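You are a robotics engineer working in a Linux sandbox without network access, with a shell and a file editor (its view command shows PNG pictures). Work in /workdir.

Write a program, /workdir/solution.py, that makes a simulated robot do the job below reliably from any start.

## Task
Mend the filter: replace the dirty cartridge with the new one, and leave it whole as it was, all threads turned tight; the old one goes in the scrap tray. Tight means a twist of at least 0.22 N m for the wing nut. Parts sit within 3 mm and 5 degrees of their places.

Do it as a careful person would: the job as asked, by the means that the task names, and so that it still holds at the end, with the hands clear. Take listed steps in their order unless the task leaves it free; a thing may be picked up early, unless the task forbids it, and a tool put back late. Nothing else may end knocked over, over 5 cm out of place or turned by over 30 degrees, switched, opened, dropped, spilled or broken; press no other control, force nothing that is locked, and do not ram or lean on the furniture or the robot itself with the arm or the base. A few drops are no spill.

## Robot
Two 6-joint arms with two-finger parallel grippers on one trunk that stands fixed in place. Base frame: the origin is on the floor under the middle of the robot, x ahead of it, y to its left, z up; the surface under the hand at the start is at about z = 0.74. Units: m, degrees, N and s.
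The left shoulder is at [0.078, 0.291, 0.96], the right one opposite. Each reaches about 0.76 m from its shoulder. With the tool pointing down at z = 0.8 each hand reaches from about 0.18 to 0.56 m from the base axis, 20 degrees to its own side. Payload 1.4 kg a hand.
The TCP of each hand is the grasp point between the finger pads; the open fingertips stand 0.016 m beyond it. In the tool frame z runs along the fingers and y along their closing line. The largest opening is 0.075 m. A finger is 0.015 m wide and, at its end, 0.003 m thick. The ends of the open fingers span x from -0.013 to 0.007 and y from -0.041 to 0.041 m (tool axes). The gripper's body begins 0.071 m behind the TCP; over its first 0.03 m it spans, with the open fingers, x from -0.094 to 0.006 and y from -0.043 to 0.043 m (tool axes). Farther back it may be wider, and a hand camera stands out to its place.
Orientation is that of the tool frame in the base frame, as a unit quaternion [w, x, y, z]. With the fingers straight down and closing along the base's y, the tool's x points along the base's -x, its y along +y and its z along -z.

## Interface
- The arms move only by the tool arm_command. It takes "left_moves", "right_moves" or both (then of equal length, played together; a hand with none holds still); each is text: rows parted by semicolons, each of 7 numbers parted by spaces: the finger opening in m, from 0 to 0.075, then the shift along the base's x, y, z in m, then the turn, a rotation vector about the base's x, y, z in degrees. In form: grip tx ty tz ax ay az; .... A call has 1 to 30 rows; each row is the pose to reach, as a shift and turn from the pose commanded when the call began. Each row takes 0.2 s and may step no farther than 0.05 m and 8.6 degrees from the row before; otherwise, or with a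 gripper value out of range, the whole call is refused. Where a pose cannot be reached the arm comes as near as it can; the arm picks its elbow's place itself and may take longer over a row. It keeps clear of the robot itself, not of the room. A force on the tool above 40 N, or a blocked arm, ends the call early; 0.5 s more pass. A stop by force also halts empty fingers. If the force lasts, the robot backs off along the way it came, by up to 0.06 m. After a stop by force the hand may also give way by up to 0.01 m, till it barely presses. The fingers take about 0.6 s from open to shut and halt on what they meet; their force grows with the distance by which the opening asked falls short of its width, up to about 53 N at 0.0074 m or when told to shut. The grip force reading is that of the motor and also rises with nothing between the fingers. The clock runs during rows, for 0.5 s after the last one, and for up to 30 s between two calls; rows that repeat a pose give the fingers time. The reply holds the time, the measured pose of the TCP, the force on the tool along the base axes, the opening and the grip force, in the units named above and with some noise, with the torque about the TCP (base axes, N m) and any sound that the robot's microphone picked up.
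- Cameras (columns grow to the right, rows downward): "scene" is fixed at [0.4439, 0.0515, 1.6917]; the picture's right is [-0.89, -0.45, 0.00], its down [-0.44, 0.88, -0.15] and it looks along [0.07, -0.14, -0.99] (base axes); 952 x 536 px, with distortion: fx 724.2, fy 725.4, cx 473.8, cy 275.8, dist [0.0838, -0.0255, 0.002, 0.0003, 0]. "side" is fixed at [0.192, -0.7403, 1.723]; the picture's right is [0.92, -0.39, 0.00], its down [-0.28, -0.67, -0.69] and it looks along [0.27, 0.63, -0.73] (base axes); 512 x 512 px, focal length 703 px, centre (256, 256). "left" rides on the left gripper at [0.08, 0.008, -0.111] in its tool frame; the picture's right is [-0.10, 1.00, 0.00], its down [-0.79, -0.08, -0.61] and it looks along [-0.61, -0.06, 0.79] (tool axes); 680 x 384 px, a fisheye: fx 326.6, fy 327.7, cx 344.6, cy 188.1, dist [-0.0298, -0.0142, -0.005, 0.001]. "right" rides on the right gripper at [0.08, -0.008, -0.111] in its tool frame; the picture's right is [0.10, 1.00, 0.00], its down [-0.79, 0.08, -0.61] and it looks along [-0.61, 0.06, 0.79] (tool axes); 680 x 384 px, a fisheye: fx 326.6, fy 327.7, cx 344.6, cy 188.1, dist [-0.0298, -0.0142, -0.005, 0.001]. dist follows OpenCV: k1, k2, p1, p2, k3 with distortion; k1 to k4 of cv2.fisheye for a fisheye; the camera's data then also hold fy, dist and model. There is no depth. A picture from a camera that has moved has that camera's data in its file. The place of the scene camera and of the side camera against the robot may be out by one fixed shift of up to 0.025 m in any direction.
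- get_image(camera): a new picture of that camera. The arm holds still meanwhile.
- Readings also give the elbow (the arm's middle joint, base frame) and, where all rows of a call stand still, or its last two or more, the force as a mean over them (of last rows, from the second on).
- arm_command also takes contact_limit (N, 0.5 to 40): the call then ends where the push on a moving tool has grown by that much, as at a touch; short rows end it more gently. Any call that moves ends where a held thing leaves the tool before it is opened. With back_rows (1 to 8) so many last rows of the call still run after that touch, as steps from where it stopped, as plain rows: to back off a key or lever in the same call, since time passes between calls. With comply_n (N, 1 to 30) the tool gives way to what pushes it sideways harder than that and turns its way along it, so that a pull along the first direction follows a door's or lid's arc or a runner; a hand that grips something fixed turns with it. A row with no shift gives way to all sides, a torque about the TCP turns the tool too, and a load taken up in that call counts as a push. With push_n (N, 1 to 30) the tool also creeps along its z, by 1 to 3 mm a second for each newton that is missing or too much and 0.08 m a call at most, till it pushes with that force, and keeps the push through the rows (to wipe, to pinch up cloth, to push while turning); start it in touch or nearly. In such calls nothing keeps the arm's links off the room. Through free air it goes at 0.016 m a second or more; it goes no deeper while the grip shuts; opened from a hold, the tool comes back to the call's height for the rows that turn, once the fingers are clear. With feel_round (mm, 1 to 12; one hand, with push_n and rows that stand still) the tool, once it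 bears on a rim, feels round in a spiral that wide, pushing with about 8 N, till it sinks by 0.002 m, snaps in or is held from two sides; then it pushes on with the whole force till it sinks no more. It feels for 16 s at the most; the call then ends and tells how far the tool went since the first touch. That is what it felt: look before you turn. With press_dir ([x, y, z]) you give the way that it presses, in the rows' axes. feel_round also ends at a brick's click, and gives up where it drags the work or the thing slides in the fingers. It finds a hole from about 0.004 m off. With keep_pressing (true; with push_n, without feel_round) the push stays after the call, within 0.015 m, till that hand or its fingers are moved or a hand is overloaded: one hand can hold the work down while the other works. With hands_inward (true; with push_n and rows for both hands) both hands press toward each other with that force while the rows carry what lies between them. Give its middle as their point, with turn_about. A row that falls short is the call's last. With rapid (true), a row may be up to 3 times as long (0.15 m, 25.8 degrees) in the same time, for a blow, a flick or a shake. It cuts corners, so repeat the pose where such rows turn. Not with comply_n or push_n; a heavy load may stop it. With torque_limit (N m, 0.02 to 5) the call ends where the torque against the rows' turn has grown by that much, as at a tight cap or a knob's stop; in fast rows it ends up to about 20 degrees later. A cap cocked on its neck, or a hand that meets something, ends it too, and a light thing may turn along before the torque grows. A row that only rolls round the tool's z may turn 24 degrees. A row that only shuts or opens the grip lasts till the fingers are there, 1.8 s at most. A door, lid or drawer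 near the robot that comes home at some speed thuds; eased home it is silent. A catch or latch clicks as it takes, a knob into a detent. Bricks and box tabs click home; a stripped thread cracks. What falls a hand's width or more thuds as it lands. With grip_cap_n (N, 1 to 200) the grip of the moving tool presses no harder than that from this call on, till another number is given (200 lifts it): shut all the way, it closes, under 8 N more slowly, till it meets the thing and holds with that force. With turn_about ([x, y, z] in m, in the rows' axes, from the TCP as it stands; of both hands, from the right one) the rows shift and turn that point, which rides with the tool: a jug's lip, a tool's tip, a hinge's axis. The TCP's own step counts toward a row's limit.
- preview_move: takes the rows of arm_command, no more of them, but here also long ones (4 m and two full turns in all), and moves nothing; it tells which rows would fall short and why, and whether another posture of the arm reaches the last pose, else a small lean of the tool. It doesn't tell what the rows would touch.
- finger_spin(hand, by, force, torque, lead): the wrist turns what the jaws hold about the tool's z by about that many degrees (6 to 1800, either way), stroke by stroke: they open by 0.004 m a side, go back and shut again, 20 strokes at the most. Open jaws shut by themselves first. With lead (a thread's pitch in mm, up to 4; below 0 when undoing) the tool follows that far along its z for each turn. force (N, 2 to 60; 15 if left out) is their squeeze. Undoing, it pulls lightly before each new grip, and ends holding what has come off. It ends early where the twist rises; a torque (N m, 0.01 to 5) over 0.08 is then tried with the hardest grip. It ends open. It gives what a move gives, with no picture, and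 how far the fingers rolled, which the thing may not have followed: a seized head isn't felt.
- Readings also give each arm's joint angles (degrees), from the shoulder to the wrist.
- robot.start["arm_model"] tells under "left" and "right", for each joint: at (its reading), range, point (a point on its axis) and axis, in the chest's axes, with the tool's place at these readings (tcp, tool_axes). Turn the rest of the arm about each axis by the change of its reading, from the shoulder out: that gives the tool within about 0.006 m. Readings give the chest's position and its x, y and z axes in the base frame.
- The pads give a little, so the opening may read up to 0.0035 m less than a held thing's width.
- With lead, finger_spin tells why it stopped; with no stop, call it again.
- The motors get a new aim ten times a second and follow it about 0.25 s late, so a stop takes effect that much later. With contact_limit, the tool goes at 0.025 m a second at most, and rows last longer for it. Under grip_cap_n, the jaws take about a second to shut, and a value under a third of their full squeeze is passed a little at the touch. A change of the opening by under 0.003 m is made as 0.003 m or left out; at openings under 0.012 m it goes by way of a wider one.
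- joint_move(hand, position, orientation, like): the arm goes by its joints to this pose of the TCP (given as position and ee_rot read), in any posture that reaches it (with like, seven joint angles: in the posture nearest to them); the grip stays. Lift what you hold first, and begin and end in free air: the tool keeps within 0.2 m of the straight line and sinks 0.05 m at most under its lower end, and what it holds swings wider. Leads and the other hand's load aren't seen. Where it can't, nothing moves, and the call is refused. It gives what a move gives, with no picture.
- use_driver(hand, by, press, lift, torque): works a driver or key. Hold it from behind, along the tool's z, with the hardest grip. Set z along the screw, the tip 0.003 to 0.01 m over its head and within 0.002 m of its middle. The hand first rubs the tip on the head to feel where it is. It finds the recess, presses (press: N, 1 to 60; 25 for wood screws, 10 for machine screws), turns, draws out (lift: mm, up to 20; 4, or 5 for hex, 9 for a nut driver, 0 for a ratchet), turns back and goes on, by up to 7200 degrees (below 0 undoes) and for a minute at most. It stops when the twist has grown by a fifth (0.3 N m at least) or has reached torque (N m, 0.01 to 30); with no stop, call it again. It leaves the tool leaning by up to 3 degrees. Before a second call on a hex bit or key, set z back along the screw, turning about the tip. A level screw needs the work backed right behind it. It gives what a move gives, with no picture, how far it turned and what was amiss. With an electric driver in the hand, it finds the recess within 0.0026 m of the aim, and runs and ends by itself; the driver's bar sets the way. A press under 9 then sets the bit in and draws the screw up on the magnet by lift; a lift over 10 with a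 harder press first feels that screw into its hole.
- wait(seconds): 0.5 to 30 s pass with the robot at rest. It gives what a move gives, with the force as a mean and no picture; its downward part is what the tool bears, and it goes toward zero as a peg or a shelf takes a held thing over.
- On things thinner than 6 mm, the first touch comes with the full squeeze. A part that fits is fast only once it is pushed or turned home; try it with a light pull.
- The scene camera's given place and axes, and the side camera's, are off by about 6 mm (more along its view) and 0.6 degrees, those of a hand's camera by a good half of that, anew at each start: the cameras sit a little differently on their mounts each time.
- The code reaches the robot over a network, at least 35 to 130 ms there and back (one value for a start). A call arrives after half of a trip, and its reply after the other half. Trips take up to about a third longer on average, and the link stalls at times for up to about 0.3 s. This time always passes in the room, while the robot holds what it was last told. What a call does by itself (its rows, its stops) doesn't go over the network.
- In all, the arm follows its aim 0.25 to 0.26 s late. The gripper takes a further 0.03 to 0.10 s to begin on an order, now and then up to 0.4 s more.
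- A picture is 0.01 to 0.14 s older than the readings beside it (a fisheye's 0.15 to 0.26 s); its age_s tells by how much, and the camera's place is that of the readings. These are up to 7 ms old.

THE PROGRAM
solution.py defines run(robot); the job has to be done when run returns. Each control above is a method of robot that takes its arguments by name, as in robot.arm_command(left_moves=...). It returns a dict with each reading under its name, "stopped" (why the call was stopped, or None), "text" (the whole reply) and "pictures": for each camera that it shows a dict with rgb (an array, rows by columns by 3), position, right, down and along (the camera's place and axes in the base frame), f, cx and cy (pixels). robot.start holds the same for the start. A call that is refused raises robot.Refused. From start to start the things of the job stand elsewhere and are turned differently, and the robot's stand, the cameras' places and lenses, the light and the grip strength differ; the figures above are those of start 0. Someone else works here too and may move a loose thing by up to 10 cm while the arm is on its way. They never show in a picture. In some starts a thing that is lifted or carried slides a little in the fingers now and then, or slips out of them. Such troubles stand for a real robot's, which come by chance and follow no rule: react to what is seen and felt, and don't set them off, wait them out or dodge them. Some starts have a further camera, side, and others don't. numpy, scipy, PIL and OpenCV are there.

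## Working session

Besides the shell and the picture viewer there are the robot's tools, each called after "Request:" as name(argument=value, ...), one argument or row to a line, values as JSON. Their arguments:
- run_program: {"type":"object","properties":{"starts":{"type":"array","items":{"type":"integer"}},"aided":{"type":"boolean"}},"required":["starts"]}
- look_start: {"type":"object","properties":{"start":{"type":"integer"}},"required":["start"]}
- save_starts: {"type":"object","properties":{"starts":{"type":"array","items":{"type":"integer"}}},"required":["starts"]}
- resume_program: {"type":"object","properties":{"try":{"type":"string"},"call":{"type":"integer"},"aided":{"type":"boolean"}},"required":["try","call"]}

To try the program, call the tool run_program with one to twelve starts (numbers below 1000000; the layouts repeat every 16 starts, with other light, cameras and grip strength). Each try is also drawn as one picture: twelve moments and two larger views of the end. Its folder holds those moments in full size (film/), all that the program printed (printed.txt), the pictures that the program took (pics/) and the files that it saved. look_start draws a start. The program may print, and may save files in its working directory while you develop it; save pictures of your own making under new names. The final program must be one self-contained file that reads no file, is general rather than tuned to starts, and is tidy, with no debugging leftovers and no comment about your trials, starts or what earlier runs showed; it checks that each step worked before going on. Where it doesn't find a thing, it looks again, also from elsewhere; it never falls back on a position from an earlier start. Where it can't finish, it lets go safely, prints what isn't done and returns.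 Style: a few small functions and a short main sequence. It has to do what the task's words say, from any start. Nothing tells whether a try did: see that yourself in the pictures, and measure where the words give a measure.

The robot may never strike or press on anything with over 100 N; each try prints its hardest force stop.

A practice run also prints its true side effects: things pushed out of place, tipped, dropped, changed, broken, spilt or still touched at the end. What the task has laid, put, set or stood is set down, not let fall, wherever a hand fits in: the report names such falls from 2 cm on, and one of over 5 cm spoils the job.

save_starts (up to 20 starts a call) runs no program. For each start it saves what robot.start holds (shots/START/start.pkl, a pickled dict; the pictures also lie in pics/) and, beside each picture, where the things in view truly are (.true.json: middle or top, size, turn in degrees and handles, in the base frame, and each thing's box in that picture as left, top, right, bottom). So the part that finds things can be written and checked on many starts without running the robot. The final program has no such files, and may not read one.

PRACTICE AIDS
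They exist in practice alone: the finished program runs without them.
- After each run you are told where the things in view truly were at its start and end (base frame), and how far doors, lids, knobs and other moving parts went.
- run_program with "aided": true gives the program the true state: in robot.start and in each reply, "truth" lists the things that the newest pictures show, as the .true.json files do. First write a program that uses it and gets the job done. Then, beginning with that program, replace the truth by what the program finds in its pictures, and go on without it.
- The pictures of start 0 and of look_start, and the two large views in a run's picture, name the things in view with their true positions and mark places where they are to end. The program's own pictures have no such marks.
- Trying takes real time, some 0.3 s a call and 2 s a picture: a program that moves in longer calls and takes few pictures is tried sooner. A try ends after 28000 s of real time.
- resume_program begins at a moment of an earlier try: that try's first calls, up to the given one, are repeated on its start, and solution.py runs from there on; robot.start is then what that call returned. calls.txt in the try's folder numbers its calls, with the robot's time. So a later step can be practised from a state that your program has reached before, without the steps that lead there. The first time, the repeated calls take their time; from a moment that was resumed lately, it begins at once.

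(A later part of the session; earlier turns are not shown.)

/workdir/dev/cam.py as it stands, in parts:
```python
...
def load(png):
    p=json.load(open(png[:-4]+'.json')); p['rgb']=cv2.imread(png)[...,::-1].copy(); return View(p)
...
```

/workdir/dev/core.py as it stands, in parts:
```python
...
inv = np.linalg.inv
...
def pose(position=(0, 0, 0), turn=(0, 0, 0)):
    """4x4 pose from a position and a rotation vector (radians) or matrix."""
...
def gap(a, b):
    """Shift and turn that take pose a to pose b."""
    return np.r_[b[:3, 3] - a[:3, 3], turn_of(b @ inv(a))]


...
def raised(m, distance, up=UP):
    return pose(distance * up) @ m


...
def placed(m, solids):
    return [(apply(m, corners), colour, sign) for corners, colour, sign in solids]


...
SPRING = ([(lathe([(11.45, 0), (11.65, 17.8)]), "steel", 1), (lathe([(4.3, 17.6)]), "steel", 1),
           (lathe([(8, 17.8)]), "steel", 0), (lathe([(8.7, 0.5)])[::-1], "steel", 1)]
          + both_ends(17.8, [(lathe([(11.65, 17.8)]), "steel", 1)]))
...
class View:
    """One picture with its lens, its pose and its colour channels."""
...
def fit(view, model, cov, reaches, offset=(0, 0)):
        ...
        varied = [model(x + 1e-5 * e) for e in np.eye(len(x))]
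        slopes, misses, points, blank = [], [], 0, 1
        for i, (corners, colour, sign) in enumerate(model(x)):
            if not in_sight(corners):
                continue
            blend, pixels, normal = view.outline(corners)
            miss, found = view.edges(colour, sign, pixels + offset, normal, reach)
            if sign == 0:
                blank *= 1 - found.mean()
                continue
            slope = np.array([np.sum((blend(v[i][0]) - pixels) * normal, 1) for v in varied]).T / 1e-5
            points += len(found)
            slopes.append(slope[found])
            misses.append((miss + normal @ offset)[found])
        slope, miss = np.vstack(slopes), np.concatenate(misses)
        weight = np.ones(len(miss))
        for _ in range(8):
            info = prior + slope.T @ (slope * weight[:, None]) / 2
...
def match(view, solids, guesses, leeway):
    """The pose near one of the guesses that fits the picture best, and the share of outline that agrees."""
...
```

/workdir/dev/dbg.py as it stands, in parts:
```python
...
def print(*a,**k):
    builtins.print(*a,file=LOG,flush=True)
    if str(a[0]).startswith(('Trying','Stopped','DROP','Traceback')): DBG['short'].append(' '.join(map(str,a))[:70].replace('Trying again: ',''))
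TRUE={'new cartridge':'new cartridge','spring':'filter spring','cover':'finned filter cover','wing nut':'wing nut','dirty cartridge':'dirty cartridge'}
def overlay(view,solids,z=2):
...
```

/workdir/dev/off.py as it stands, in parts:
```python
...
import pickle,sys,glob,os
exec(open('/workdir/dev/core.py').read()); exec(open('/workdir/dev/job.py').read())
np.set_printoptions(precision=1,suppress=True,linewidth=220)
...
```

```bash
cd /workdir/runs; for s in 30 39 33 36; do echo == $s; grep -n -B4 -A3 "Trying" 018_start$s/log.txt | cut -c1-230 | head -24; done; grep -h "^trail" 018_start*/log.txt
```

```text
== 30
74-  [524] chose [(0, 0)] at [ 20.9 150.5  33.1] y-h 0 pitch 28 roll 0 room 23
75-  [528] spot new cartridge [ 24.8 150.1  -0. ] yaw -2 tilt 0.1 share [0.48] marks 0.50 true [25.0, 149.0, 22.0, -98.0, 0] err [-0.2  1.  -0. ] 
76-  [547] hold new cartridge [ 19.7 151.3  10.2] yaw -12 tilt 2.0 share [0.43, 0.43] marks 0.44 true [21.0, 150.0, 32.0, -98.0, 1] err [-0.5  1.3  0.2] moved [-0.6 -0.5 -1.2  0.3  0.6 -0.1] open 46.0 F[-0.2 -0.3 -2.1] Tz 0.01
77-     # 549 arm_command ['stopped in row 5 (left hand): the held thing left the tool; the commanded pose is now the measured one']
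78:Trying again: stopped in row 5 (left hand): the held thing left the tool; the commanded pose is now the measured one.
79-  [555] spot new cartridge [ 11.5 129.9  -0.1] yaw -1 tilt 0.1 share [0.39, 0.25, 0.12, 0.06] marks 0.61 true [11.0, 129.0, 22.0, -93.0, 0] err [ 0.4  0.8 -0.1] 
80-  [555] chose [(0, 6)] at [  8.6 132.7  33.2] y-h -30 pitch 28 roll 0 room 8
81-  [559] spot new cartridge [ 11.2 130.9  -0.2] yaw -0 tilt 0.1 share [0.48] marks 0.41 true [11.0, 129.0, 22.0, -93.0, 0] err [ 0.2  1.8 -0.2] 
--
99-  [694] hold spring [  1.1   0.5 134.8] yaw -30 tilt 0.2 share [0.52, 0.5] marks 0.22 true [0.0, 1.0, 145.0, -135.0, 2] err [ 1.1 -0.5 -1.2] moved [-0.2 -0.   0.3 -0.  -0.2  0.1] open 22.6 F[-2.7  1.2 -0.8] Tz -0.03
100-  [718] hold spring [-0.3  0.8 74.5] yaw -30 tilt 1.8 share [0.43, 0.22] marks 0.34 true [0.0, -0.0, 83.0, -135.0, 2] err [-0.   0.7  0.5] moved [ 2.9  0.   1.3 -0.1  1.8  0.1] open 22.4 F[ 0.7 -0.3  6.1] Tz 0.04
101-  [723] let go spring at [-0.9  0.8 75.6] tilt 2.0
102-  [727] spot spring [150.6 144.   11.5] yaw -76 tilt 88.6 share [0.46, 0.36, 0.35, 0.33] marks 0.50 true [0.0, -0.0, 83.0, -135.0, 0] err [152.8 135.2 -71.3] 
103:Trying again: the left hand has no room for the spring.
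104-  [730] spot spring [ 0.9  0.5 73.7] yaw -3 tilt 0.4 share [0.46, 0.36] marks 0.53 true [0.0, -0.0, 83.0, -135.0, 0] err [ 0.9  0.6 -0.3] 
105-STEP 10 fit the cover call 730 t 554
106-  [733] spot cover [-188.3  -80.8    0. ] yaw -56 tilt 0.2 share [0.62] marks 0.56 true [-187.0, -81.0, 40.0, -113.0, 0] err [-1.4  0.3  0.5] 
== 39
89-  [624] hold spring [ -0.9  -1.5 146.4] yaw -30 tilt 0.7 share [0.5, 0.5] marks 0.06 true [1.0, -3.0, 155.0, -91.0, 0] err [-2.   1.6  0.4] moved [ 0.3 -0.  -0.   0.  -0.5  0.1] open 23.0 F[-2.3  0.5 -1.2] Tz 0.02
90-  [653] hold spring [-0.8  0.7 74.8] yaw -29 tilt 1.4 share [0.42, 0.4] marks 0.26 true [0.0, -0.0, 83.0, -90.0, 1] err [-0.6  0.7  0.8] moved [-0.4 -0.1  0.5  0.2  0.8 -0.3] open 23.0 F[-1.9  0.   5.9] Tz 0.00
91-  [658] let go spring at [-0.9  1.3 74.9] tilt 1.6
92-  [662] spot spring [129.8 -15.1  11.4] yaw -100 tilt 89.5 share [0.41, 0.37, 0.31, 0.27] marks 0.47 true [0.0, -0.0, 83.0, -90.0, 0] err [128.3 -24.  -71.5] 
93:Trying again: the left hand has no room for the spring.
94-  [664] spot spring [129.5 -11.7  11.2] yaw -99 tilt 89.2 share [0.3, 0.29] marks 0.44 true [0.0, -0.0, 83.0, -90.0, 0] err [128.  -20.6 -71.7] UNSURE
95-  [666] spot spring [132.8 -16.7  11.6] yaw -100 tilt 89.5 share [0.25, 0.25, 0.24, 0.19] marks 0.43 true [0.0, -0.0, 83.0, -90.0, 0] err [131.1 -25.5 -71.4] UNSURE
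96-  [669] spot spring [ 0.3  0.3 74. ] yaw 1 tilt 0.2 share [0.44, 0.23] marks 0.59 true [0.0, -0.0, 83.0, -90.0, 0] err [0.3 0.3 0. ] 
== 33
93-  [651] chose [(0, 0)] at [42.  84.4 20.2] y-h -81 pitch 50 roll 0 room -5
94-  [655] spot spring [ 0.5 -0.1 91. ] yaw 1 tilt 0.2 share [0.42, 0.42, 0.35, 0.34] marks 0.30 true [0.0, -0.0, 83.0, -137.0, 0] err [ 0.6 -0.2 17. ] 
95-  [655] chose [(0, 0)] at [ -2.8   1.8 112.7] y-h 0 pitch 22 roll 0 room 76
96-  [660] spot spring [37.3 63.9 15.4] yaw 74 tilt 86.0 share [0.37, 0.32, 0.31, 0.27] marks 0.37 true [0.0, -0.0, 83.0, -137.0, 0] err [ 39.8  72.5 -66.9] UNSURE
97:Trying again: the spring is no longer where it was.
98-  [662] spot spring [ 0.2  0.2 74.2] yaw -0 tilt 1.1 share [0.41, 0.38, 0.33, 0.28] marks 0.42 true [0.0, -0.0, 83.0, -137.0, 0] err [0.1 0.3 0.2] 
99-STEP 10 fit the cover call 662 t 536
100-  [665] spot cover [-188.6  -79.8   -0.3] yaw -56 tilt 0.3 share [0.57] marks 0.52 true [-188.0, -80.0, 40.0, -114.0, 0] err [-0.8  0.2  0.2] 
== 36
98-  [697] hold spring [  0.2   1.  127.3] yaw -31 tilt 0.2 share [0.49, 0.49] marks 0.12 true [2.0, -0.0, 136.0, -91.0, 1] err [-1.8  1.   0.3] moved [-0.1  0.   0.2  0.   0.2  0.1] open 22.9 F[ 0.7 -0.1  3.2] Tz 0.01
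99-  [702] hold spring [  0.8   0.3 138.7] yaw -31 tilt 0.6 share [0.46, 0.44] marks 0.09 true [2.0, -1.0, 147.0, -92.0, 1] err [-1.3  1.3  0.7] moved [ 0.1  0.1 -0.1 -0.  -0.3  0.2] open 22.9 F[ 1.9 -0.7  2.7] Tz -0.06
100-  [715] hold spring [  2.1  -3.8 127.9] yaw -31 tilt 0.7 share [0.45, 0.44] marks 0.10 true [3.0, -6.0, 136.0, -92.0, 1] err [-0.9  2.3  0.9] moved [-0.2  0.1  0.3  0.   0.2 -0. ] open 22.9 F[ 0.8 -1.6  2.2] Tz 0.01
101-  [718] hold spring [ -1.4   0.4 138.4] yaw -30 tilt 0.2 share [0.57, 0.56] marks 0.10 true [1.0, -1.0, 146.0, -91.0, 1] err [-2.4  1.4  1.4] moved [ 0.3 -0.2 -0.4  0.2 -0.2 -0.2] open 22.9 F[ 0.9 -0.2 -0.4] Tz 0.00
102:Trying again: the spring does not go onto the stud.
103-  [720] chose [(0, 12)] at [-108.5  -76.2   19.9] y-h -44 pitch 38 roll 1 room 11
104-     via [[-4, 2, 162], [-51, -33, 162], [-51, -33, 70], [-108, -76, 70], [-108, -76, 60]] dz [ 3.1 -1.6  3.9  0.5  0.3]
105-  [725] hold spring [-104.9  -75.3   40.9] yaw -91 tilt 13.6 share [0.52, 0.23] marks 0.12 true [-105.0, -79.0, 48.0, -152.0, 1] err [0.  1.6 1.7] moved [ 1.5  0.4 -2.  -0.3 13.7  0.8] open 22.9 F[-1.5  1.8  0.9] Tz 0.00
trail [[-5.4, -2.3, 0.0, 2.2, 3.7], [-3.8, -1.5, 0.0, 1.8, 6.1], [-8.3, -5.0, 0.1, 3.9, 7.3]]
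trail [[-4.8, -2.0, 0.0, 1.6, 4.4], [-3.4, -1.4, 0.0, 1.8, 5.4], [-9.3, -4.4, 0.1, 4.1, 6.5]]
trail [[-4.2, -2.0, 0.0, 1.7, 3.8], [-2.6, -1.6, 0.0, 1.4, 5.6], [-8.2, -4.6, 0.1, 3.6, 7.5]]
trail [[-4.7, -2.1, 0.0, 2.1, 3.5], [-3.8, -1.8, 0.0, 2.0, 3.3], [-8.7, -5.6, 0.1, 3.9, 6.1]]
trail [[-4.7, -1.7, 0.0, 2.0, 3.4], [-4.2, -1.5, 0.0, 1.3, 6.7], [-9.4, -4.7, 0.3, 3.2, 7.8]]
trail [[-6.8, -2.2, 0.0, 2.4, 15.0], [-3.2, -1.8, 0.0, 1.8, 6.9], [-10.3, -4.8, 0.2, 3.4, 7.2]]
trail [[-4.9, -2.2, 0.0, 2.1, 5.2], [-2.9, -1.6, 0.0, 1.9, 6.1], [-9.8, -4.9, 0.2, 3.8, 11.4]]
trail [[-5.5, -2.4, 0.0, 2.3, 3.7], [-3.5, -2.0, 0.0, 1.5, 4.7], [-9.6, -4.7, 0.2, 3.1, 5.6]]
trail [[-4.7, -2.3, 0.0, 1.9, 3.9], [-4.0, -2.0, 0.0, 2.1, 5.1], [-9.6, -5.2, 0.0, 3.8, 7.7]]
trail [[-5.6, -2.0, 0.0, 2.0, 3.4], [-3.9, -1.8, 0.0, 1.9, 6.0], [-10.2, -5.1, 0.0, 4.4, 5.9]]
trail [[-4.7, -2.2, 0.0, 2.4, 3.5], [-3.5, -1.7, 0.0, 2.0, 5.1], [-9.7, -5.1, 0.0, 4.0, 7.7]]
trail [[-4.0, -2.3, 0.0, 2.1, 4.3], [-4.2, -1.9, 0.0, 1.8, 6.0], [-11.1, -4.9, 0.0, 4.2, 10.6]]
```

```bash
cd /workdir/runs; cat ../dev/mont.py; python3 ../dev/mont.py /tmp/m.png 2 0.7 - 018_start31/d0606*.jpg 018_start31/d0610*.jpg 018_start30/d0727*.jpg 018_start39/d0662*.jpg; sed -n '/STEP 9/,/STEP 10/p' 018_start33/log.txt | cut -c1-200; sed -n '/STEP 9/,/STEP 10/p' 018_start36/log.txt | cut -c1-220
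```

```text
import sys,cv2,numpy as np,os
# mont.py out ncols scale [crop x0,y0,x1,y1 | -] files...
out,nc,sc,crop=sys.argv[1],int(sys.argv[2]),float(sys.argv[3]),sys.argv[4]
ims=[]
for f in sys.argv[5:]:
    im=cv2.imread(f)
    if crop!='-':
        x0,y0,x1,y1=map(int,crop.split(',')); im=im[y0:y1,x0:x1]
    im=cv2.resize(im,None,fx=sc,fy=sc,interpolation=cv2.INTER_CUBIC if sc>1 else cv2.INTER_AREA)
    cv2.putText(im,os.path.basename(f)[:-4],(3,14),0,0.5,(0,255,255),1)
    ims.append(im)
h=max(i.shape[0] for i in ims); w=max(i.shape[1] for i in ims)
ims=[cv2.copyMakeBorder(i,0,h-i.shape[0],0,w-i.shape[1],0) for i in ims]
while len(ims)%nc: ims.append(np.zeros_like(ims[0]))
cv2.imwrite(out,np.vstack([np.hstack(ims[k:k+nc]) for k in range(0,len(ims),nc)]))
STEP 9 fit the spring call 584 t 457
  [588] spot spring [-107.3  -43.7    1.2] yaw -90 tilt 0.1 share [0.77] marks 0.55 true [-107.0, -45.0, 9.0, -149.0, 0] err [-0.3  1.3  1.2] 
  [588] chose [(0, 1)] at [-110.3  -40.9   22.3] y-h 0 pitch 30 roll 0 room 8
  [592] spot spring [-108.5  -43.1    1.1] yaw -94 tilt 0.2 share [0.54] marks 0.41 true [-107.0, -45.0, 9.0, -149.0, 0] err [-1.5  2.   1.1] 
  [608] hold spring [-109.9  -42.7   13.9] yaw -43 tilt 0.9 share [0.55, 0.55] marks 0.40 true [-108.0, -44.0, 22.0, -149.0, 0] err [-1.7  1.2  0.9] moved [ 0.1  0.3 -0.3  0.   0.5 -0.1] open 22.4 F[ 
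     via [[-111, -41, 72], [-55, -19, 72], [-55, -19, 164], [-2, 1, 164], [-2, 1, 166]] dz [-5.6  1.7 -3.8  3.   1.3]
  [614] hold spring [ -0.4  -1.5 145.7] yaw -31 tilt 0.3 share [0.53, 0.52] marks 0.09 true [1.0, -2.0, 155.0, -137.0, 1] err [-1.4  0.5 -0.3] moved [-0.2 -0.   0.3  0.1  0.4 -0.1] open 22.4 F[-2.3  1
  [642] hold spring [-0.2  0.4 74.4] yaw -30 tilt 0.3 share [0.46, 0.46] marks 0.29 true [0.0, -0.0, 83.0, -137.0, 1] err [-0.3  0.5  0.4] moved [-0.3 -0.   0.5  0.  -0.2  0.1] open 22.4 F[ 0.6 -0.4  
  [647] let go spring at [-0.4  0.2 75.6] tilt 0.3
  [651] spot spring [38.4 64.9 17.1] yaw 79 tilt 93.4 share [0.57, 0.4, 0.4, 0.36] marks 0.45 true [0.0, -0.0, 83.0, -137.0, 0] err [ 40.   73.8 -66.4] 
  [651] chose [(0, 0)] at [42.  84.4 20.2] y-h -81 pitch 50 roll 0 room -5
  [655] spot spring [ 0.5 -0.1 91. ] yaw 1 tilt 0.2 share [0.42, 0.42, 0.35, 0.34] marks 0.30 true [0.0, -0.0, 83.0, -137.0, 0] err [ 0.6 -0.2 17. ] 
  [655] chose [(0, 0)] at [ -2.8   1.8 112.7] y-h 0 pitch 22 roll 0 room 76
  [660] spot spring [37.3 63.9 15.4] yaw 74 tilt 86.0 share [0.37, 0.32, 0.31, 0.27] marks 0.37 true [0.0, -0.0, 83.0, -137.0, 0] err [ 39.8  72.5 -66.9] UNSURE
Trying again: the spring is no longer where it was.
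  [662] spot spring [ 0.2  0.2 74.2] yaw -0 tilt 1.1 share [0.41, 0.38, 0.33, 0.28] marks 0.42 true [0.0, -0.0, 83.0, -137.0, 0] err [0.1 0.3 0.2] 
STEP 10 fit the cover call 662 t 536
STEP 9 fit the spring call 594 t 457
  [597] spot spring [-105.2  -46.3    1.5] yaw -43 tilt 0.1 share [0.71] marks 0.59 true [-104.0, -47.0, 9.0, -105.0, 0] err [-1.2  0.7  1.5] 
  [597] chose [(0, 2)] at [-108.3  -43.5   22. ] y-h 0 pitch 38 roll 0 room 9
  [601] spot spring [-106.5  -45.3    1.1] yaw -45 tilt 0.1 share [0.56] marks 0.49 true [-104.0, -47.0, 9.0, -105.0, 0] err [-2.5  1.7  1.1] 
  [617] hold spring [-105.8  -47.1   14.3] yaw -43 tilt 0.8 share [0.39, 0.38] marks 0.41 true [-104.0, -47.0, 23.0, -105.0, 0] err [-1.8  0.   0.3] moved [-0.5 -0.1  0.5  0.4 -0.1 -0.6] open 22.9 F[ 1.6  0.1 -1.6] Tz 0.
     via [[-110, -43, 70], [-55, -20, 70], [-55, -20, 162], [-4, 2, 162], [-4, 2, 165]] dz [-7.2  1.2 -5.5  0.6  0.9]
  [623] hold spring [ -0.3  -0.7 146.2] yaw -31 tilt 0.2 share [0.5, 0.5] marks 0.09 true [0.0, -1.0, 155.0, -93.0, 1] err [-0.3  0.2  0.2] moved [ 0.2  0.1 -0.2 -0.1 -0.1  0.2] open 22.9 F[ 2.8 -1.5  0.8] Tz -0.04
  [635] hold spring [  0.5   0.7 126.2] yaw -31 tilt 0.5 share [0.46, 0.46] marks 0.12 true [1.0, -0.0, 135.0, -92.0, 1] err [-0.6  0.7  0.2] moved [ 0.1  0.1 -0.1 -0.1 -0.2  0.3] open 22.9 F[ 0.8 -0.6  2. ] Tz -0.01
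  [638] hold spring [ -0.7   1.3 137.1] yaw -31 tilt 0.5 share [0.49, 0.49] marks 0.10 true [1.0, -0.0, 146.0, -92.0, 1] err [-1.8  1.2  0.1] moved [ 0.4  0.1 -0.5 -0.1 -0.3  0.4] open 22.9 F[-0.4 -0.6 -1.2] Tz -0.01
  [648] hold spring [  2.2  -1.  127.4] yaw -31 tilt 0.6 share [0.42, 0.42] marks 0.11 true [3.0, -2.0, 136.0, -92.0, 0] err [-0.9  1.1  0.4] moved [-0.3 -0.1  0.3  0.2  0.2 -0.1] open 22.9 F[-0.4  0.1  2. ] Tz -0.02
  [653] hold spring [ -0.1   1.9 137.2] yaw -30 tilt 0.1 share [0.5, 0.5] marks 0.10 true [1.0, 1.0, 146.0, -92.0, 1] err [-1.1  0.9  0.2] moved [ 0.3 -0.1 -0.4  0.1  0.1 -0.1] open 22.9 F[-4.7  1.3 -2.3] Tz 0.07
  [664] hold spring [  3.6  -0.2 127.3] yaw -31 tilt 0.3 share [0.48, 0.46] marks 0.11 true [5.0, -1.0, 136.0, -92.0, 1] err [-1.5  0.8  0.3] moved [-0.1  0.1  0.3 -0.   0.3  0.2] open 22.9 F[-0.7  0.   2.7] Tz -0.01
  [669] hold spring [ -0.1   1.3 137.1] yaw -31 tilt 0.5 share [0.47, 0.47] marks 0.10 true [1.0, -0.0, 146.0, -92.0, 1] err [-1.2  1.3  0.1] moved [ 0.1  0.1 -0.1 -0.  -0.2  0.2] open 22.9 F[ 2.5 -0.4  0.4] Tz 0.04
  [686] hold spring [ -0.4   0.6 111. ] yaw -31 tilt 0.5 share [0.43, 0.42] marks 0.16 true [1.0, -0.0, 119.0, -92.0, 1] err [-1.5  0.7  1. ] moved [-0.4 -0.1  0.5  0.1 -0.   0.1] open 22.9 F[0.2 0.7 6.1] Tz 0.06
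  [689] hold spring [ -0.7   0.9 136.4] yaw -31 tilt 0.3 share [0.5, 0.5] marks 0.10 true [1.0, -1.0, 144.0, -92.0, 1] err [-1.7  1.9  1.4] moved [ 0.4 -0.1 -0.6  0.1  0.  -0.1] open 22.9 F[ 0.9 -0.1 -1.9] Tz 0.00
  [697] hold spring [  0.2   1.  127.3] yaw -31 tilt 0.2 share [0.49, 0.49] marks 0.12 true [2.0, -0.0, 136.0, -91.0, 1] err [-1.8  1.   0.3] moved [-0.1  0.   0.2  0.   0.2  0.1] open 22.9 F[ 0.7 -0.1  3.2] Tz 0.01
  [702] hold spring [  0.8   0.3 138.7] yaw -31 tilt 0.6 share [0.46, 0.44] marks 0.09 true [2.0, -1.0, 147.0, -92.0, 1] err [-1.3  1.3  0.7] moved [ 0.1  0.1 -0.1 -0.  -0.3  0.2] open 22.9 F[ 1.9 -0.7  2.7] Tz -0.06
  [715] hold spring [  2.1  -3.8 127.9] yaw -31 tilt 0.7 share [0.45, 0.44] marks 0.10 true [3.0, -6.0, 136.0, -92.0, 1] err [-0.9  2.3  0.9] moved [-0.2  0.1  0.3  0.   0.2 -0. ] open 22.9 F[ 0.8 -1.6  2.2] Tz 0.01
  [718] hold spring [ -1.4   0.4 138.4] yaw -30 tilt 0.2 share [0.57, 0.56] marks 0.10 true [1.0, -1.0, 146.0, -91.0, 1] err [-2.4  1.4  1.4] moved [ 0.3 -0.2 -0.4  0.2 -0.2 -0.2] open 22.9 F[ 0.9 -0.2 -0.4] Tz 0.00
Trying again: the spring does not go onto the stud.
  [720] chose [(0, 12)] at [-108.5  -76.2   19.9] y-h -44 pitch 38 roll 1 room 11
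     via [[-4, 2, 162], [-51, -33, 162], [-51, -33, 70], [-108, -76, 70], [-108, -76, 60]] dz [ 3.1 -1.6  3.9  0.5  0.3]
  [725] hold spring [-104.9  -75.3   40.9] yaw -91 tilt 13.6 share [0.52, 0.23] marks 0.12 true [-105.0, -79.0, 48.0, -152.0, 1] err [0.  1.6 1.7] moved [ 1.5  0.4 -2.  -0.3 13.7  0.8] open 22.9 F[-1.5  1.8  0.9] Tz 0.00
  [740] hold spring [-109.1  -86.9    2.9] yaw -92 tilt 14.2 share [0.67, 0.37] marks 0.09 true [-108.0, -85.0, 11.0, -152.0, 13] err [-1.1  0.3  0.6] moved [ -3.2  -0.3   4.1   0.2 -14.   -0.1] open 22.9 F[-0.6  1.   2.
  [745] let go spring at [-110.   -87.5    4. ] tilt 14.2
  [749] spot spring [-108.6  -85.8    0. ] yaw -0 tilt 0.0 share [0.61, 0.5, 0.44, 0.4] marks 0.60 true [-108.0, -86.0, 9.0, -152.0, 0] err [-0.6  0.2  0. ] 
  [749] chose [(0, 7)] at [-109.5  -81.8   21.1] y-h -30 pitch 30 roll 0 room 8
  [753] spot spring [-108.6  -85.8    0.5] yaw 8 tilt 0.1 share [0.65] marks 0.26 true [-108.0, -86.0, 9.0, -152.0, 0] err [-0.6  0.2  0.5] 
  [768] hold spring [-108.6  -82.2   12. ] yaw -77 tilt 0.6 share [0.47, 0.47] marks 0.20 true [-108.0, -84.0, 20.0, -152.0, 1] err [-0.6  1.8  1. ] moved [ 0.2  0.3 -0.9  0.1  0.1 -0.2] open 22.6 F[ 0.8 -0.4 -1.6] Tz 0.
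     via [[-109, -78, 70], [-51, -34, 70], [-51, -34, 162], [-3, 2, 162], [-3, 2, 165]] dz [-6.3 -0.6 -3.9  4.6  2.1]
  [774] hold spring [  0.2  -3.4 147.1] yaw -31 tilt 0.4 share [0.48, 0.47] marks 0.15 true [1.0, -5.0, 156.0, -106.0, 1] err [-0.8  1.7  0.1] moved [-0.   0.1 -0.1  0.2  0.1 -0.4] open 22.6 F[-0.9 -0.8  0.8] Tz 0.00
  [787] hold spring [  1.2   0.5 126.1] yaw -31 tilt 0.3 share [0.52, 0.52] marks 0.21 true [1.0, -0.0, 135.0, -106.0, 1] err [0.2 0.6 0.1] moved [-0.2 -0.1  0.4  0.1 -0.2 -0.2] open 22.6 F[ 1.3 -1.1  3.6] Tz -0.03
  [791] hold spring [  0.1   1.3 136.5] yaw -31 tilt 0.2 share [0.44, 0.44] marks 0.19 true [0.0, -0.0, 146.0, -106.0, 1] err [ 0.1  1.3 -0.5] moved [-0.1 -0.   0.1  0.1  0.  -0.1] open 22.6 F[-0.9  0.6  0.3] Tz 0.00
  [800] hold spring [  0.8   0.6 125.9] yaw -31 tilt 0.3 share [0.55, 0.55] marks 0.21 true [1.0, -1.0, 135.0, -106.0, 1] err [-0.2  1.6 -0.1] moved [ 0.3  0.  -0.3 -0.   0.3 -0. ] open 22.6 F[ 3.3 -1.3  3. ] Tz 0.00
  [805] hold spring [  0.2   0.3 136.3] yaw -31 tilt 0.6 share [0.45, 0.45] marks 0.19 true [0.0, -1.0, 145.0, -106.0, 1] err [0.1 1.3 0.3] moved [-0.4 -0.   0.5 -0.1 -0.4  0.2] open 22.6 F[ 2.5 -1.9  1.2] Tz 0.03
  [813] hold spring [  3.2  -2.6 127. ] yaw -31 tilt 1.1 share [0.45, 0.45] marks 0.19 true [3.0, -4.0, 136.0, -106.0, 1] err [0.1 1.5 0. ] moved [-0.  -0.  -0.   0.1  0.1 -0.1] open 22.6 F[ 3.4 -2.4  3.6] Tz 0.03
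  [816] hold spring [ -0.    0.3 135.9] yaw -31 tilt 0.2 share [0.41, 0.41] marks 0.20 true [0.0, -1.0, 145.0, -106.0, 1] err [ 0.   1.4 -0.1] moved [-0.2 -0.1  0.2  0.2 -0.  -0.3] open 22.6 F[ 1.1 -1.4  0.2] Tz -0.01
  [841] hold spring [-0.   0.9 74.6] yaw -31 tilt 0.4 share [0.38, 0.36] marks 0.34 true [0.0, -0.0, 83.0, -107.0, 1] err [-0.1  0.8  0.6] moved [ 0.4 -0.  -0.5 -0.2  0.3  0.3] open 22.6 F[ 0.1 -0.4  3.9] Tz 0.01
  [846] let go spring at [-0.3  1.  75.3] tilt 0.3
  [850] spot spring [ 0.2  1.  75.3] yaw -35 tilt 0.2 share [0.42, 0.4, 0.34, 0.19] marks 0.52 true [0.0, -0.0, 83.0, -107.0, 0] err [0.2 1.  1.3] 
STEP 10 fit the cover call 850 t 645
```

View /tmp/m.png

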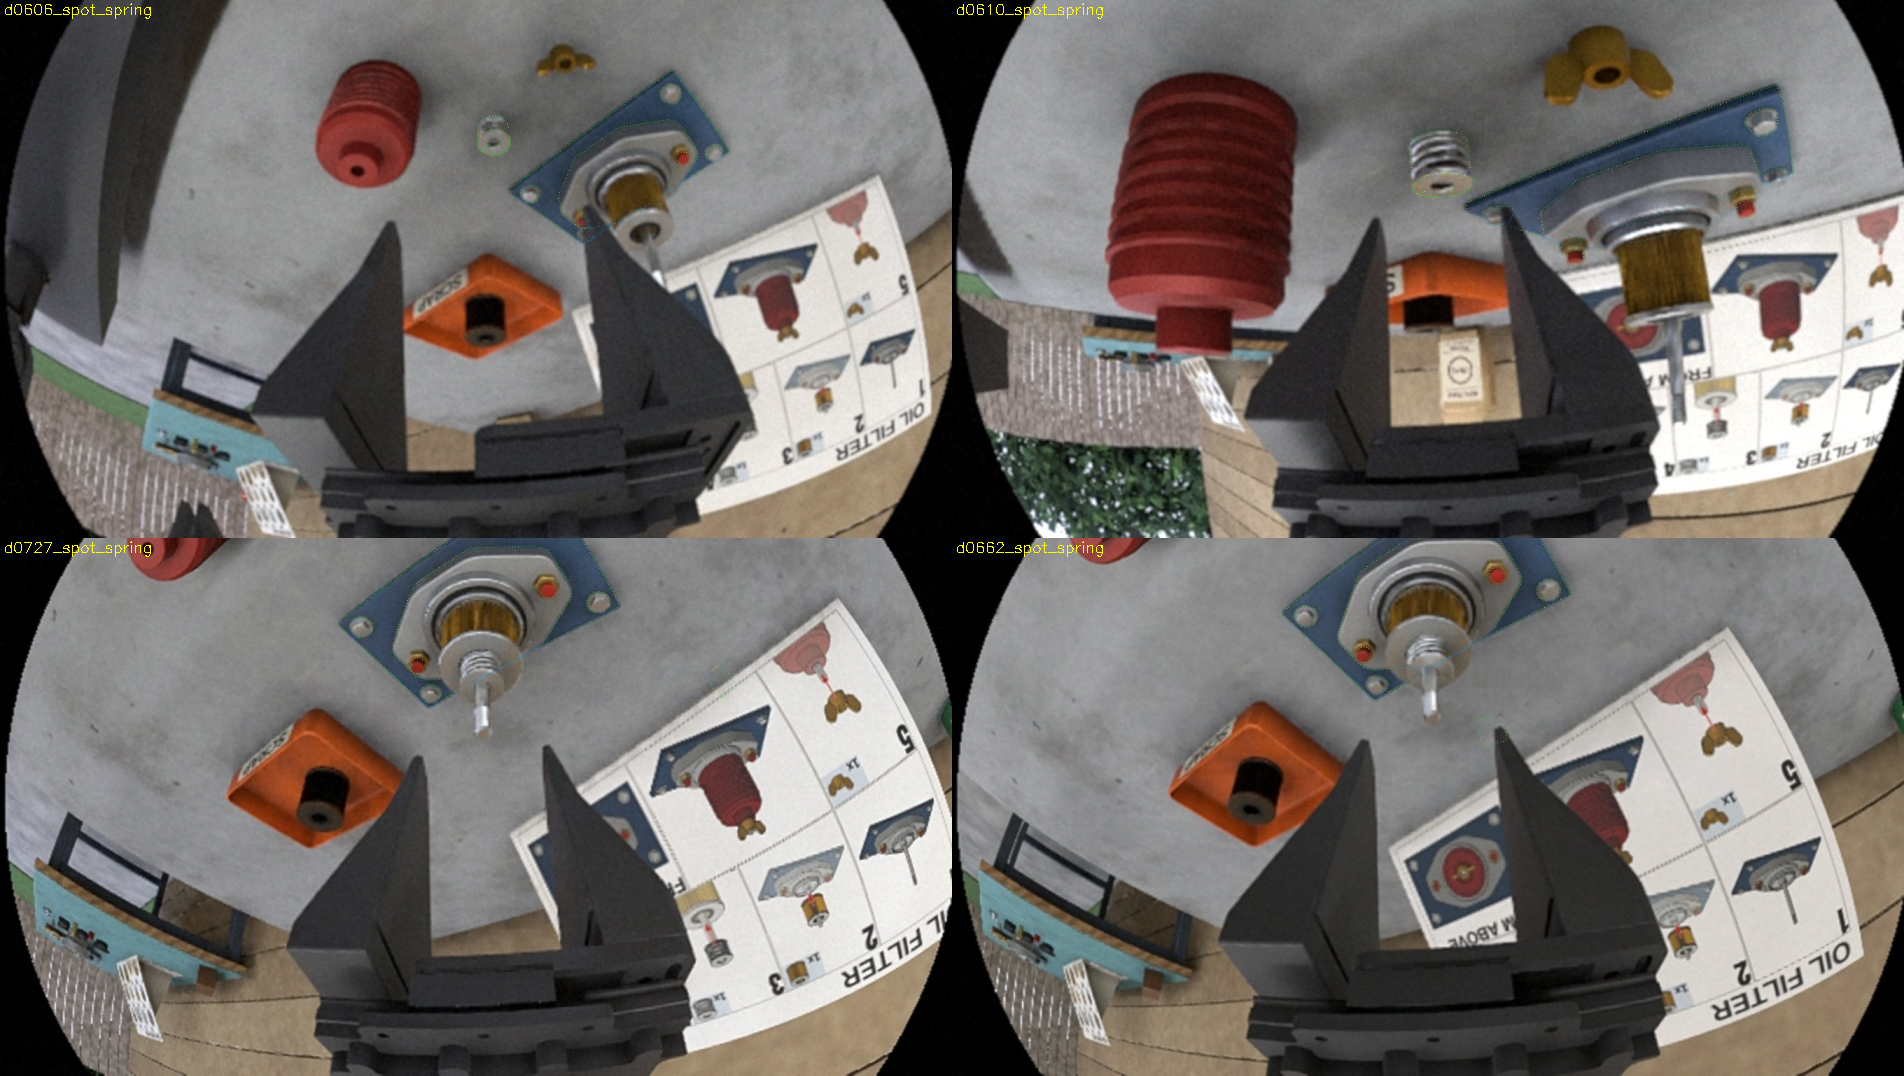

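```bash
cd /workdir/runs; cat > /tmp/st.py <<'E'
import re,glob,sys,numpy as np,collections
S=collections.defaultdict(list)
for f in sorted(glob.glob(f'/workdir/runs/{sys.argv[1]}_start*/log.txt')):
    step=None
    for l in open(f):
        if l.startswith('STEP'): step=int(l.split()[1])
        m=re.match(r'\s+\[(\d+)\] (hold|spot) ([a-z ]+) (\[.*?\]|None).*?share (\[.*?\])',l)
        if not m: continue
        sh=eval(m[5]); e=re.search(r'err \[(.*?)\]',l); e=np.array(e[1].split(),float) if e else np.full(3,np.nan)
        mv=re.search(r'moved \[(.*?)\]',l)
        if mv:
            mv=np.array(mv[1].split(),float)
            if abs(mv[3:5]).max()>4 or np.linalg.norm(mv[:3])>4: print(f.split('/')[3],l.strip()[:200])
        if np.linalg.norm(e)<6: S[m[2],m[3],step].append([sh[0],*e])
for k,v in sorted(S.items()):
    v=np.array(v); print(k,len(v),'share',np.percentile(v[:,0],[0,10,50,100]).round(2),'err',v[:,1:].mean(0).round(1),v[:,1:].std(0).round(1))
E
python3 /tmp/st.py 018; python3 ../dev/mont.py /tmp/m.png 2 0.7 - 018_start36/d0718*.jpg 018_start36/d0725*.jpg 018_start36/d0686*.jpg 018_start33/d0651*.jpg
```

```text
018_start29 [626] hold spring [-111.5  -40.9   15.8] yaw -42 tilt 10.8 share [0.46, 0.35] marks 0.39 true [-108.0, -44.0, 22.0, -154.0, 0] err [-2.3  2.   2.6] moved [ 0.8  0.  -1.5  0.2 11.1 -0.3] open 22.6 F[ 0
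018_start29 [632] hold spring [  1.2  -1.9 143.1] yaw -30 tilt 10.9 share [0.54, 0.44] marks 0.00 true [-1.0, -3.0, 152.0, -142.0, 10] err [ 0.7  1.9 -0. ] moved [ -0.3  -0.5   4.    0.2 -11.2   0.2] open 22.6 F[
018_start29 [675] hold spring [-6.2  3.5 68.2] yaw -30 tilt 15.6 share [0.45, 0.38] marks 0.25 true [1.0, -0.0, 83.0, -142.0, 1] err [-5.1  2.4 -6.1] moved [ 9.4 -0.3  0.5  0.1 15.7 -0.1] open 22.6 F[-0.9  0.8  4
018_start31 [310] hold cover [  1.7  -1.3 136.9] yaw -29 tilt 0.2 share [0.49, 0.49] marks 0.13 true [1.0, -0.0, 178.0, -91.0, 1] err [ 0.5 -1.3 -0.6] moved [ 1.7  0.   9.4 -0.3 -0.1 -0.2] open 64.4 F[-0.5 -0.2 -
018_start31 [724] hold spring [-164.5   79.9   23.9] yaw 58 tilt 90.6 share [0.49, 0.42] marks 0.17 true [-170.0, 71.0, 25.0, -33.0, 90] err [ 0.6  1.3 -1.2] moved [ -3.1   1.    2.7   0.  -11.8  -0.5] open 17.8 
018_start31 [888] hold spring [-116.3  -41.8   16.6] yaw -179 tilt 90.6 share [0.64, 0.56] marks 0.18 true [-108.0, -44.0, 16.0, -88.0, 91] err [0.7 2.3 0.5] moved [ 3.  -0.  -1.5  0.  11.4 -0.1] open 17.8 F[ 0.8
018_start31 [896] hold spring [-110.6 -181.4   52.2] yaw -97 tilt 90.2 share [0.65, 0.54] marks 0.19 true [-107.0, -173.0, 51.0, -7.0, 89] err [-2.6  0.6  1.2] moved [ 1.5  0.1  0.5  0.  -9.3 -0.5] open 17.8 F[-4
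018_start32 [540] hold new cartridge [  0.3   2.9 130.3] yaw -30 tilt 0.5 share [0.46, 0.11] marks 0.17 true [-1.0, 5.0, 155.0, -167.0, 1] err [ 1.5 -2.  -2.7] moved [ 4.2 -0.3  9.3  0.2 -0.4 -0.5] open 46.0 F[-1
018_start32 [709] hold spring [-5.3  3.1 68. ] yaw -31 tilt 15.5 share [0.51, 0.34] marks 0.25 true [0.0, -0.0, 83.0, -90.0, 0] err [-3.3  1.9 -6.3] moved [ 8.4 -0.1  1.7  0.  15.5  0.1] open 23.0 F[-2.   2.4  7.
018_start36 [725] hold spring [-104.9  -75.3   40.9] yaw -91 tilt 13.6 share [0.52, 0.23] marks 0.12 true [-105.0, -79.0, 48.0, -152.0, 1] err [0.  1.6 1.7] moved [ 1.5  0.4 -2.  -0.3 13.7  0.8] open 22.9 F[-1.5 
018_start36 [740] hold spring [-109.1  -86.9    2.9] yaw -92 tilt 14.2 share [0.67, 0.37] marks 0.09 true [-108.0, -85.0, 11.0, -152.0, 13] err [-1.1  0.3  0.6] moved [ -3.2  -0.3   4.1   0.2 -14.   -0.1] open 22
('hold', 'cover', 5) 36 share [0.47 0.5  0.53 0.59] err [-0.8 -0.7 -0.4] [0.9 0.5 0.6]
('hold', 'cover', 10) 48 share [0.45 0.49 0.53 0.6 ] err [-0.3  0.4 -0.7] [0.7 0.5 0.6]
('hold', 'dirty cartridge', 7) 36 share [0.35 0.5  0.57 0.64] err [ 0.9 -1.4 -0.8] [0.8 1.4 0.5]
('hold', 'new cartridge', 8) 49 share [0.3  0.34 0.41 0.46] err [ 0.1  0.3 -0.4] [0.6 0.6 0.6]
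('hold', 'spring', 6) 36 share [0.36 0.42 0.5  0.65] err [-0.3  0.5  0.5] [0.6 0.8 0.6]
('hold', 'spring', 9) 90 share [0.36 0.43 0.5  0.67] err [-0.7  1.   0.1] [0.9 0.7 0.9]
('hold', 'wing nut', 4) 60 share [0.49 0.5  0.56 0.65] err [ 0.6 -1.1 -1.2] [0.9 0.5 0.8]
('hold', 'wing nut', 11) 41 share [0.49 0.52 0.56 0.61] err [ 0.4  0.5 -1.4] [0.7 0.4 0.5]
('spot', 'cover', 5) 38 share [0.53 0.55 0.58 0.65] err [-0.3 -0.4  0.4] [0.6 0.3 0.3]
('spot', 'cover', 10) 34 share [0.51 0.56 0.58 0.63] err [-0.5  0.1  0.1] [0.6 0.3 0.4]
('spot', 'dirty cartridge', 7) 36 share [0.47 0.49 0.54 0.67] err [ 1.1 -0.  -1.6] [0.9 0.9 1.3]
('spot', 'new cartridge', 3) 13 share [0.26 0.29 0.36 0.44] err [-0.4  0.5 -0. ] [1.6 0.5 0.1]
('spot', 'new cartridge', 8) 38 share [0.29 0.33 0.36 0.49] err [ 0.1  0.4 -0.1] [0.4 0.4 0.4]
('spot', 'spring', 6) 36 share [0.35 0.42 0.5  0.77] err [-1.   0.6  1.1] [0.4 0.4 0.6]
('spot', 'spring', 9) 54 share [0.37 0.41 0.52 0.77] err [-1.2  0.9  0.6] [1.3 1.4 1.3]
('spot', 'wing nut', 4) 26 share [0.21 0.22 0.29 0.67] err [ 0.2 -0.2 -0.4] [0.4 0.4 0.8]
('spot', 'wing nut', 11) 33 share [0.42 0.45 0.52 0.65] err [-0.3 -0.  -0.3] [0.5 0.5 0.7]
('spot', 'wing nut', 12) 11 share [0.44 0.45 0.46 0.51] err [ 0.3 -0.4 -1.3] [0.3 0.2 0.4]
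```

View /tmp/m.png

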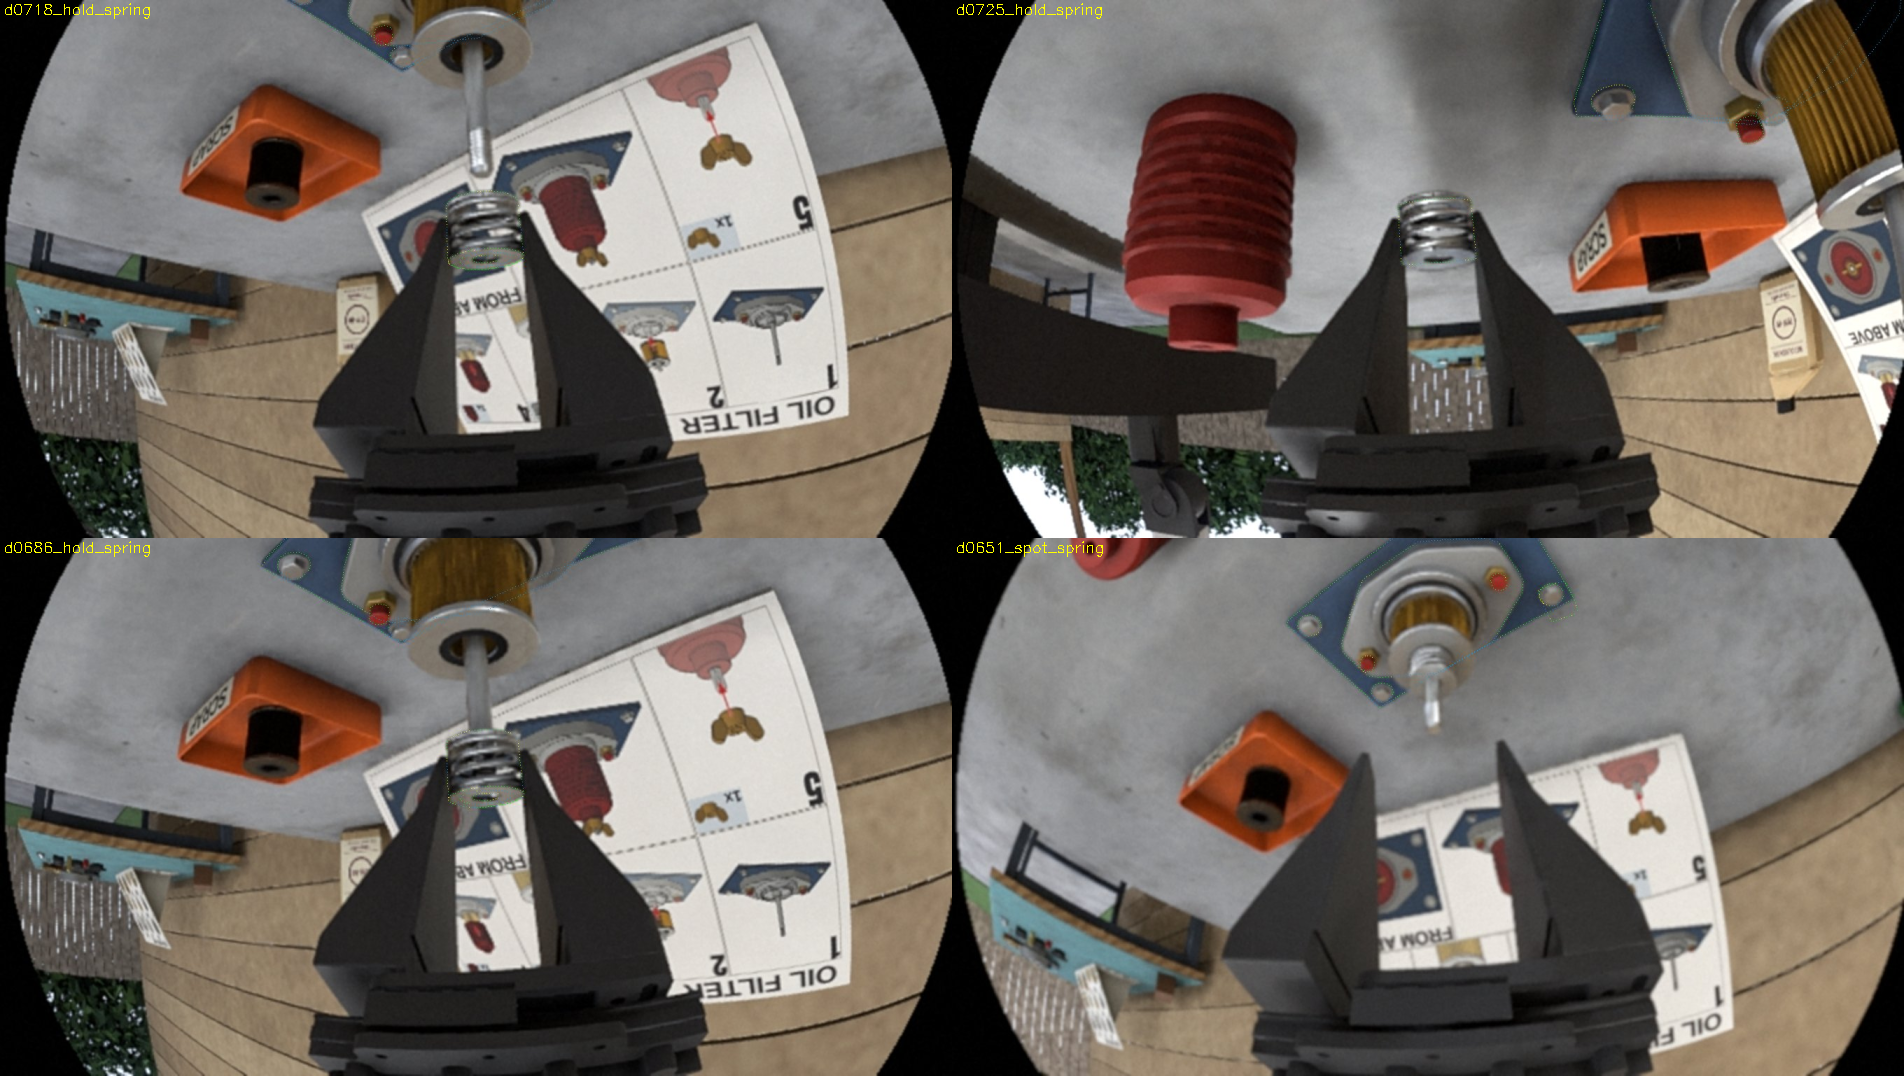

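```bash
cd /workdir/dev; cat off.py | head -40; cat > /tmp/e3.py <<'E'
import sys,glob,pickle
src=open('/workdir/dev/core.py').read()+open('/workdir/dev/job.py').read()
mode=sys.argv[1]
if mode!='old':
    src=src.replace("""                blank *= 1 - found.mean()
""",f"""                ray=corners.mean(0)/np.linalg.norm(corners.mean(0)); nn=np.cross(corners[1]-corners[0],corners[2]-corners[1])
                if abs(ray@nn)/np.linalg.norm(nn)>{mode}: blank *= 1 - found.mean()
""")
exec(src)
np.set_printoptions(precision=2,suppress=True,linewidth=200)
def V(e):
    p=dict(e['pic']); p['rgb']=cv2.imdecode(p['rgb'],-1); v=View(p); v.pose=e['pose']; return v
R=np.array([[0.10*-1,1,0],[-0.79,-0.08,-0.61],[-0.61,-0.06,0.79]]).T
seat=pose((0.08,0.008,-0.111),Rotation.from_matrix(R).as_matrix())
out=[]
for f in sorted(glob.glob('/workdir/runs/018_start*/log.pkl')):
    L=pickle.load(open(f,'rb')); rel=None
    for e in L:
        if e.get('name')!='spring': continue
        if e['tag']=='spot': rel=None; continue
        t=e['truth']['filter spring']
        if t['tilt']>20: continue
        v=V(e); tool=v.pose@inv(seat)
        tilt=np.degrees(np.arccos(min(1,e['at'][2,2])))
        if rel is not None:
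            solids=placed(rel,SPRING)
            slid = [raised(tool, dz) @ pose((dx, 0, 0), (0, tl, 0)) for dz in np.arange(-0.012, 0.004, 0.003) for dx in (-0.002, 0, 0.002) for tl in (-0.2, 0, 0.2)]
            firm, loose = (np.diag(np.square([0.0012, 0.0007, 0.002, 0.02, tl, 0.03])) for tl in (0.03, 0.08))
            a,s=match(v,solids,[tool],lambda _:firm); b,s2=match(v,solids,slid,lambda _:loose)
            d=gap(tool,b); out.append((s,s2,np.degrees(np.linalg.norm(d[3:])),np.linalg.norm(d[:3])*1000))
            if s2>s+0.03 and (out[-1][2]>4 or out[-1][3]>2): print(f.split('/')[3],e['n'],np.array(out[-1]))
        if abs(tilt-t['tilt'])<3: rel=inv(tool)@e['at']
out=np.array(out); print(mode,len(out),np.percentile(out[:,0],[0,5,50,100]))
E
(python3 /tmp/e3.py old > /tmp/o1.txt &  python3 /tmp/e3.py 0.6 > /tmp/o2.txt; wait); cat /tmp/o1.txt /tmp/o2.txt
```

```text
# offline helpers
import pickle,sys,glob,os
exec(open('/workdir/dev/core.py').read()); exec(open('/workdir/dev/job.py').read())
np.set_printoptions(precision=1,suppress=True,linewidth=220)
exec('def overlay'+open('/workdir/dev/dbg.py').read().split('def overlay')[1].split('def snap')[0])
class Fake:
    def __init__(s,k=0): s.start=pickle.load(open(f'/workdir/shots/{k}/start.pkl','rb'))
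def views_of(*runs,tag=None,name=None):
    for r in runs:
      for d in sorted(glob.glob(f'/workdir/runs/{r[:-1]}' if r[-1]=='/' else f'/workdir/runs/{r}*')):
        if not os.path.exists(d+'/log.pkl'): continue
        for e in pickle.load(open(d+'/log.pkl','rb')):
            if tag and e['tag']!=tag or name and e.get('name')!=name: continue
            pic=dict(e['pic'])
            if pic['rgb'].ndim<3: pic['rgb']=cv2.imdecode(pic['rgb'],1)
            v=View(pic); v.pose=e['pose']; v.e=e; v.run=os.path.basename(d); yield v
018_start29 675 [ 0.37  0.45 14.46  7.52]
018_start30 718 [0.21 0.45 1.74 2.4 ]
018_start32 709 [ 0.34  0.51 15.24  6.38]
018_start36 725 [ 0.23  0.53 13.43  2.37]
018_start38 651 [ 0.44  0.47 14.63  5.84]
old 88 [0.21 0.36 0.49 0.69]
018_start30 718 [0.31 0.58 1.74 2.4 ]
018_start32 709 [ 0.47  0.51 15.24  6.38]
018_start36 725 [ 0.47  0.53 13.43  2.37]
0.6 88 [0.31 0.47 0.56 0.75]
```

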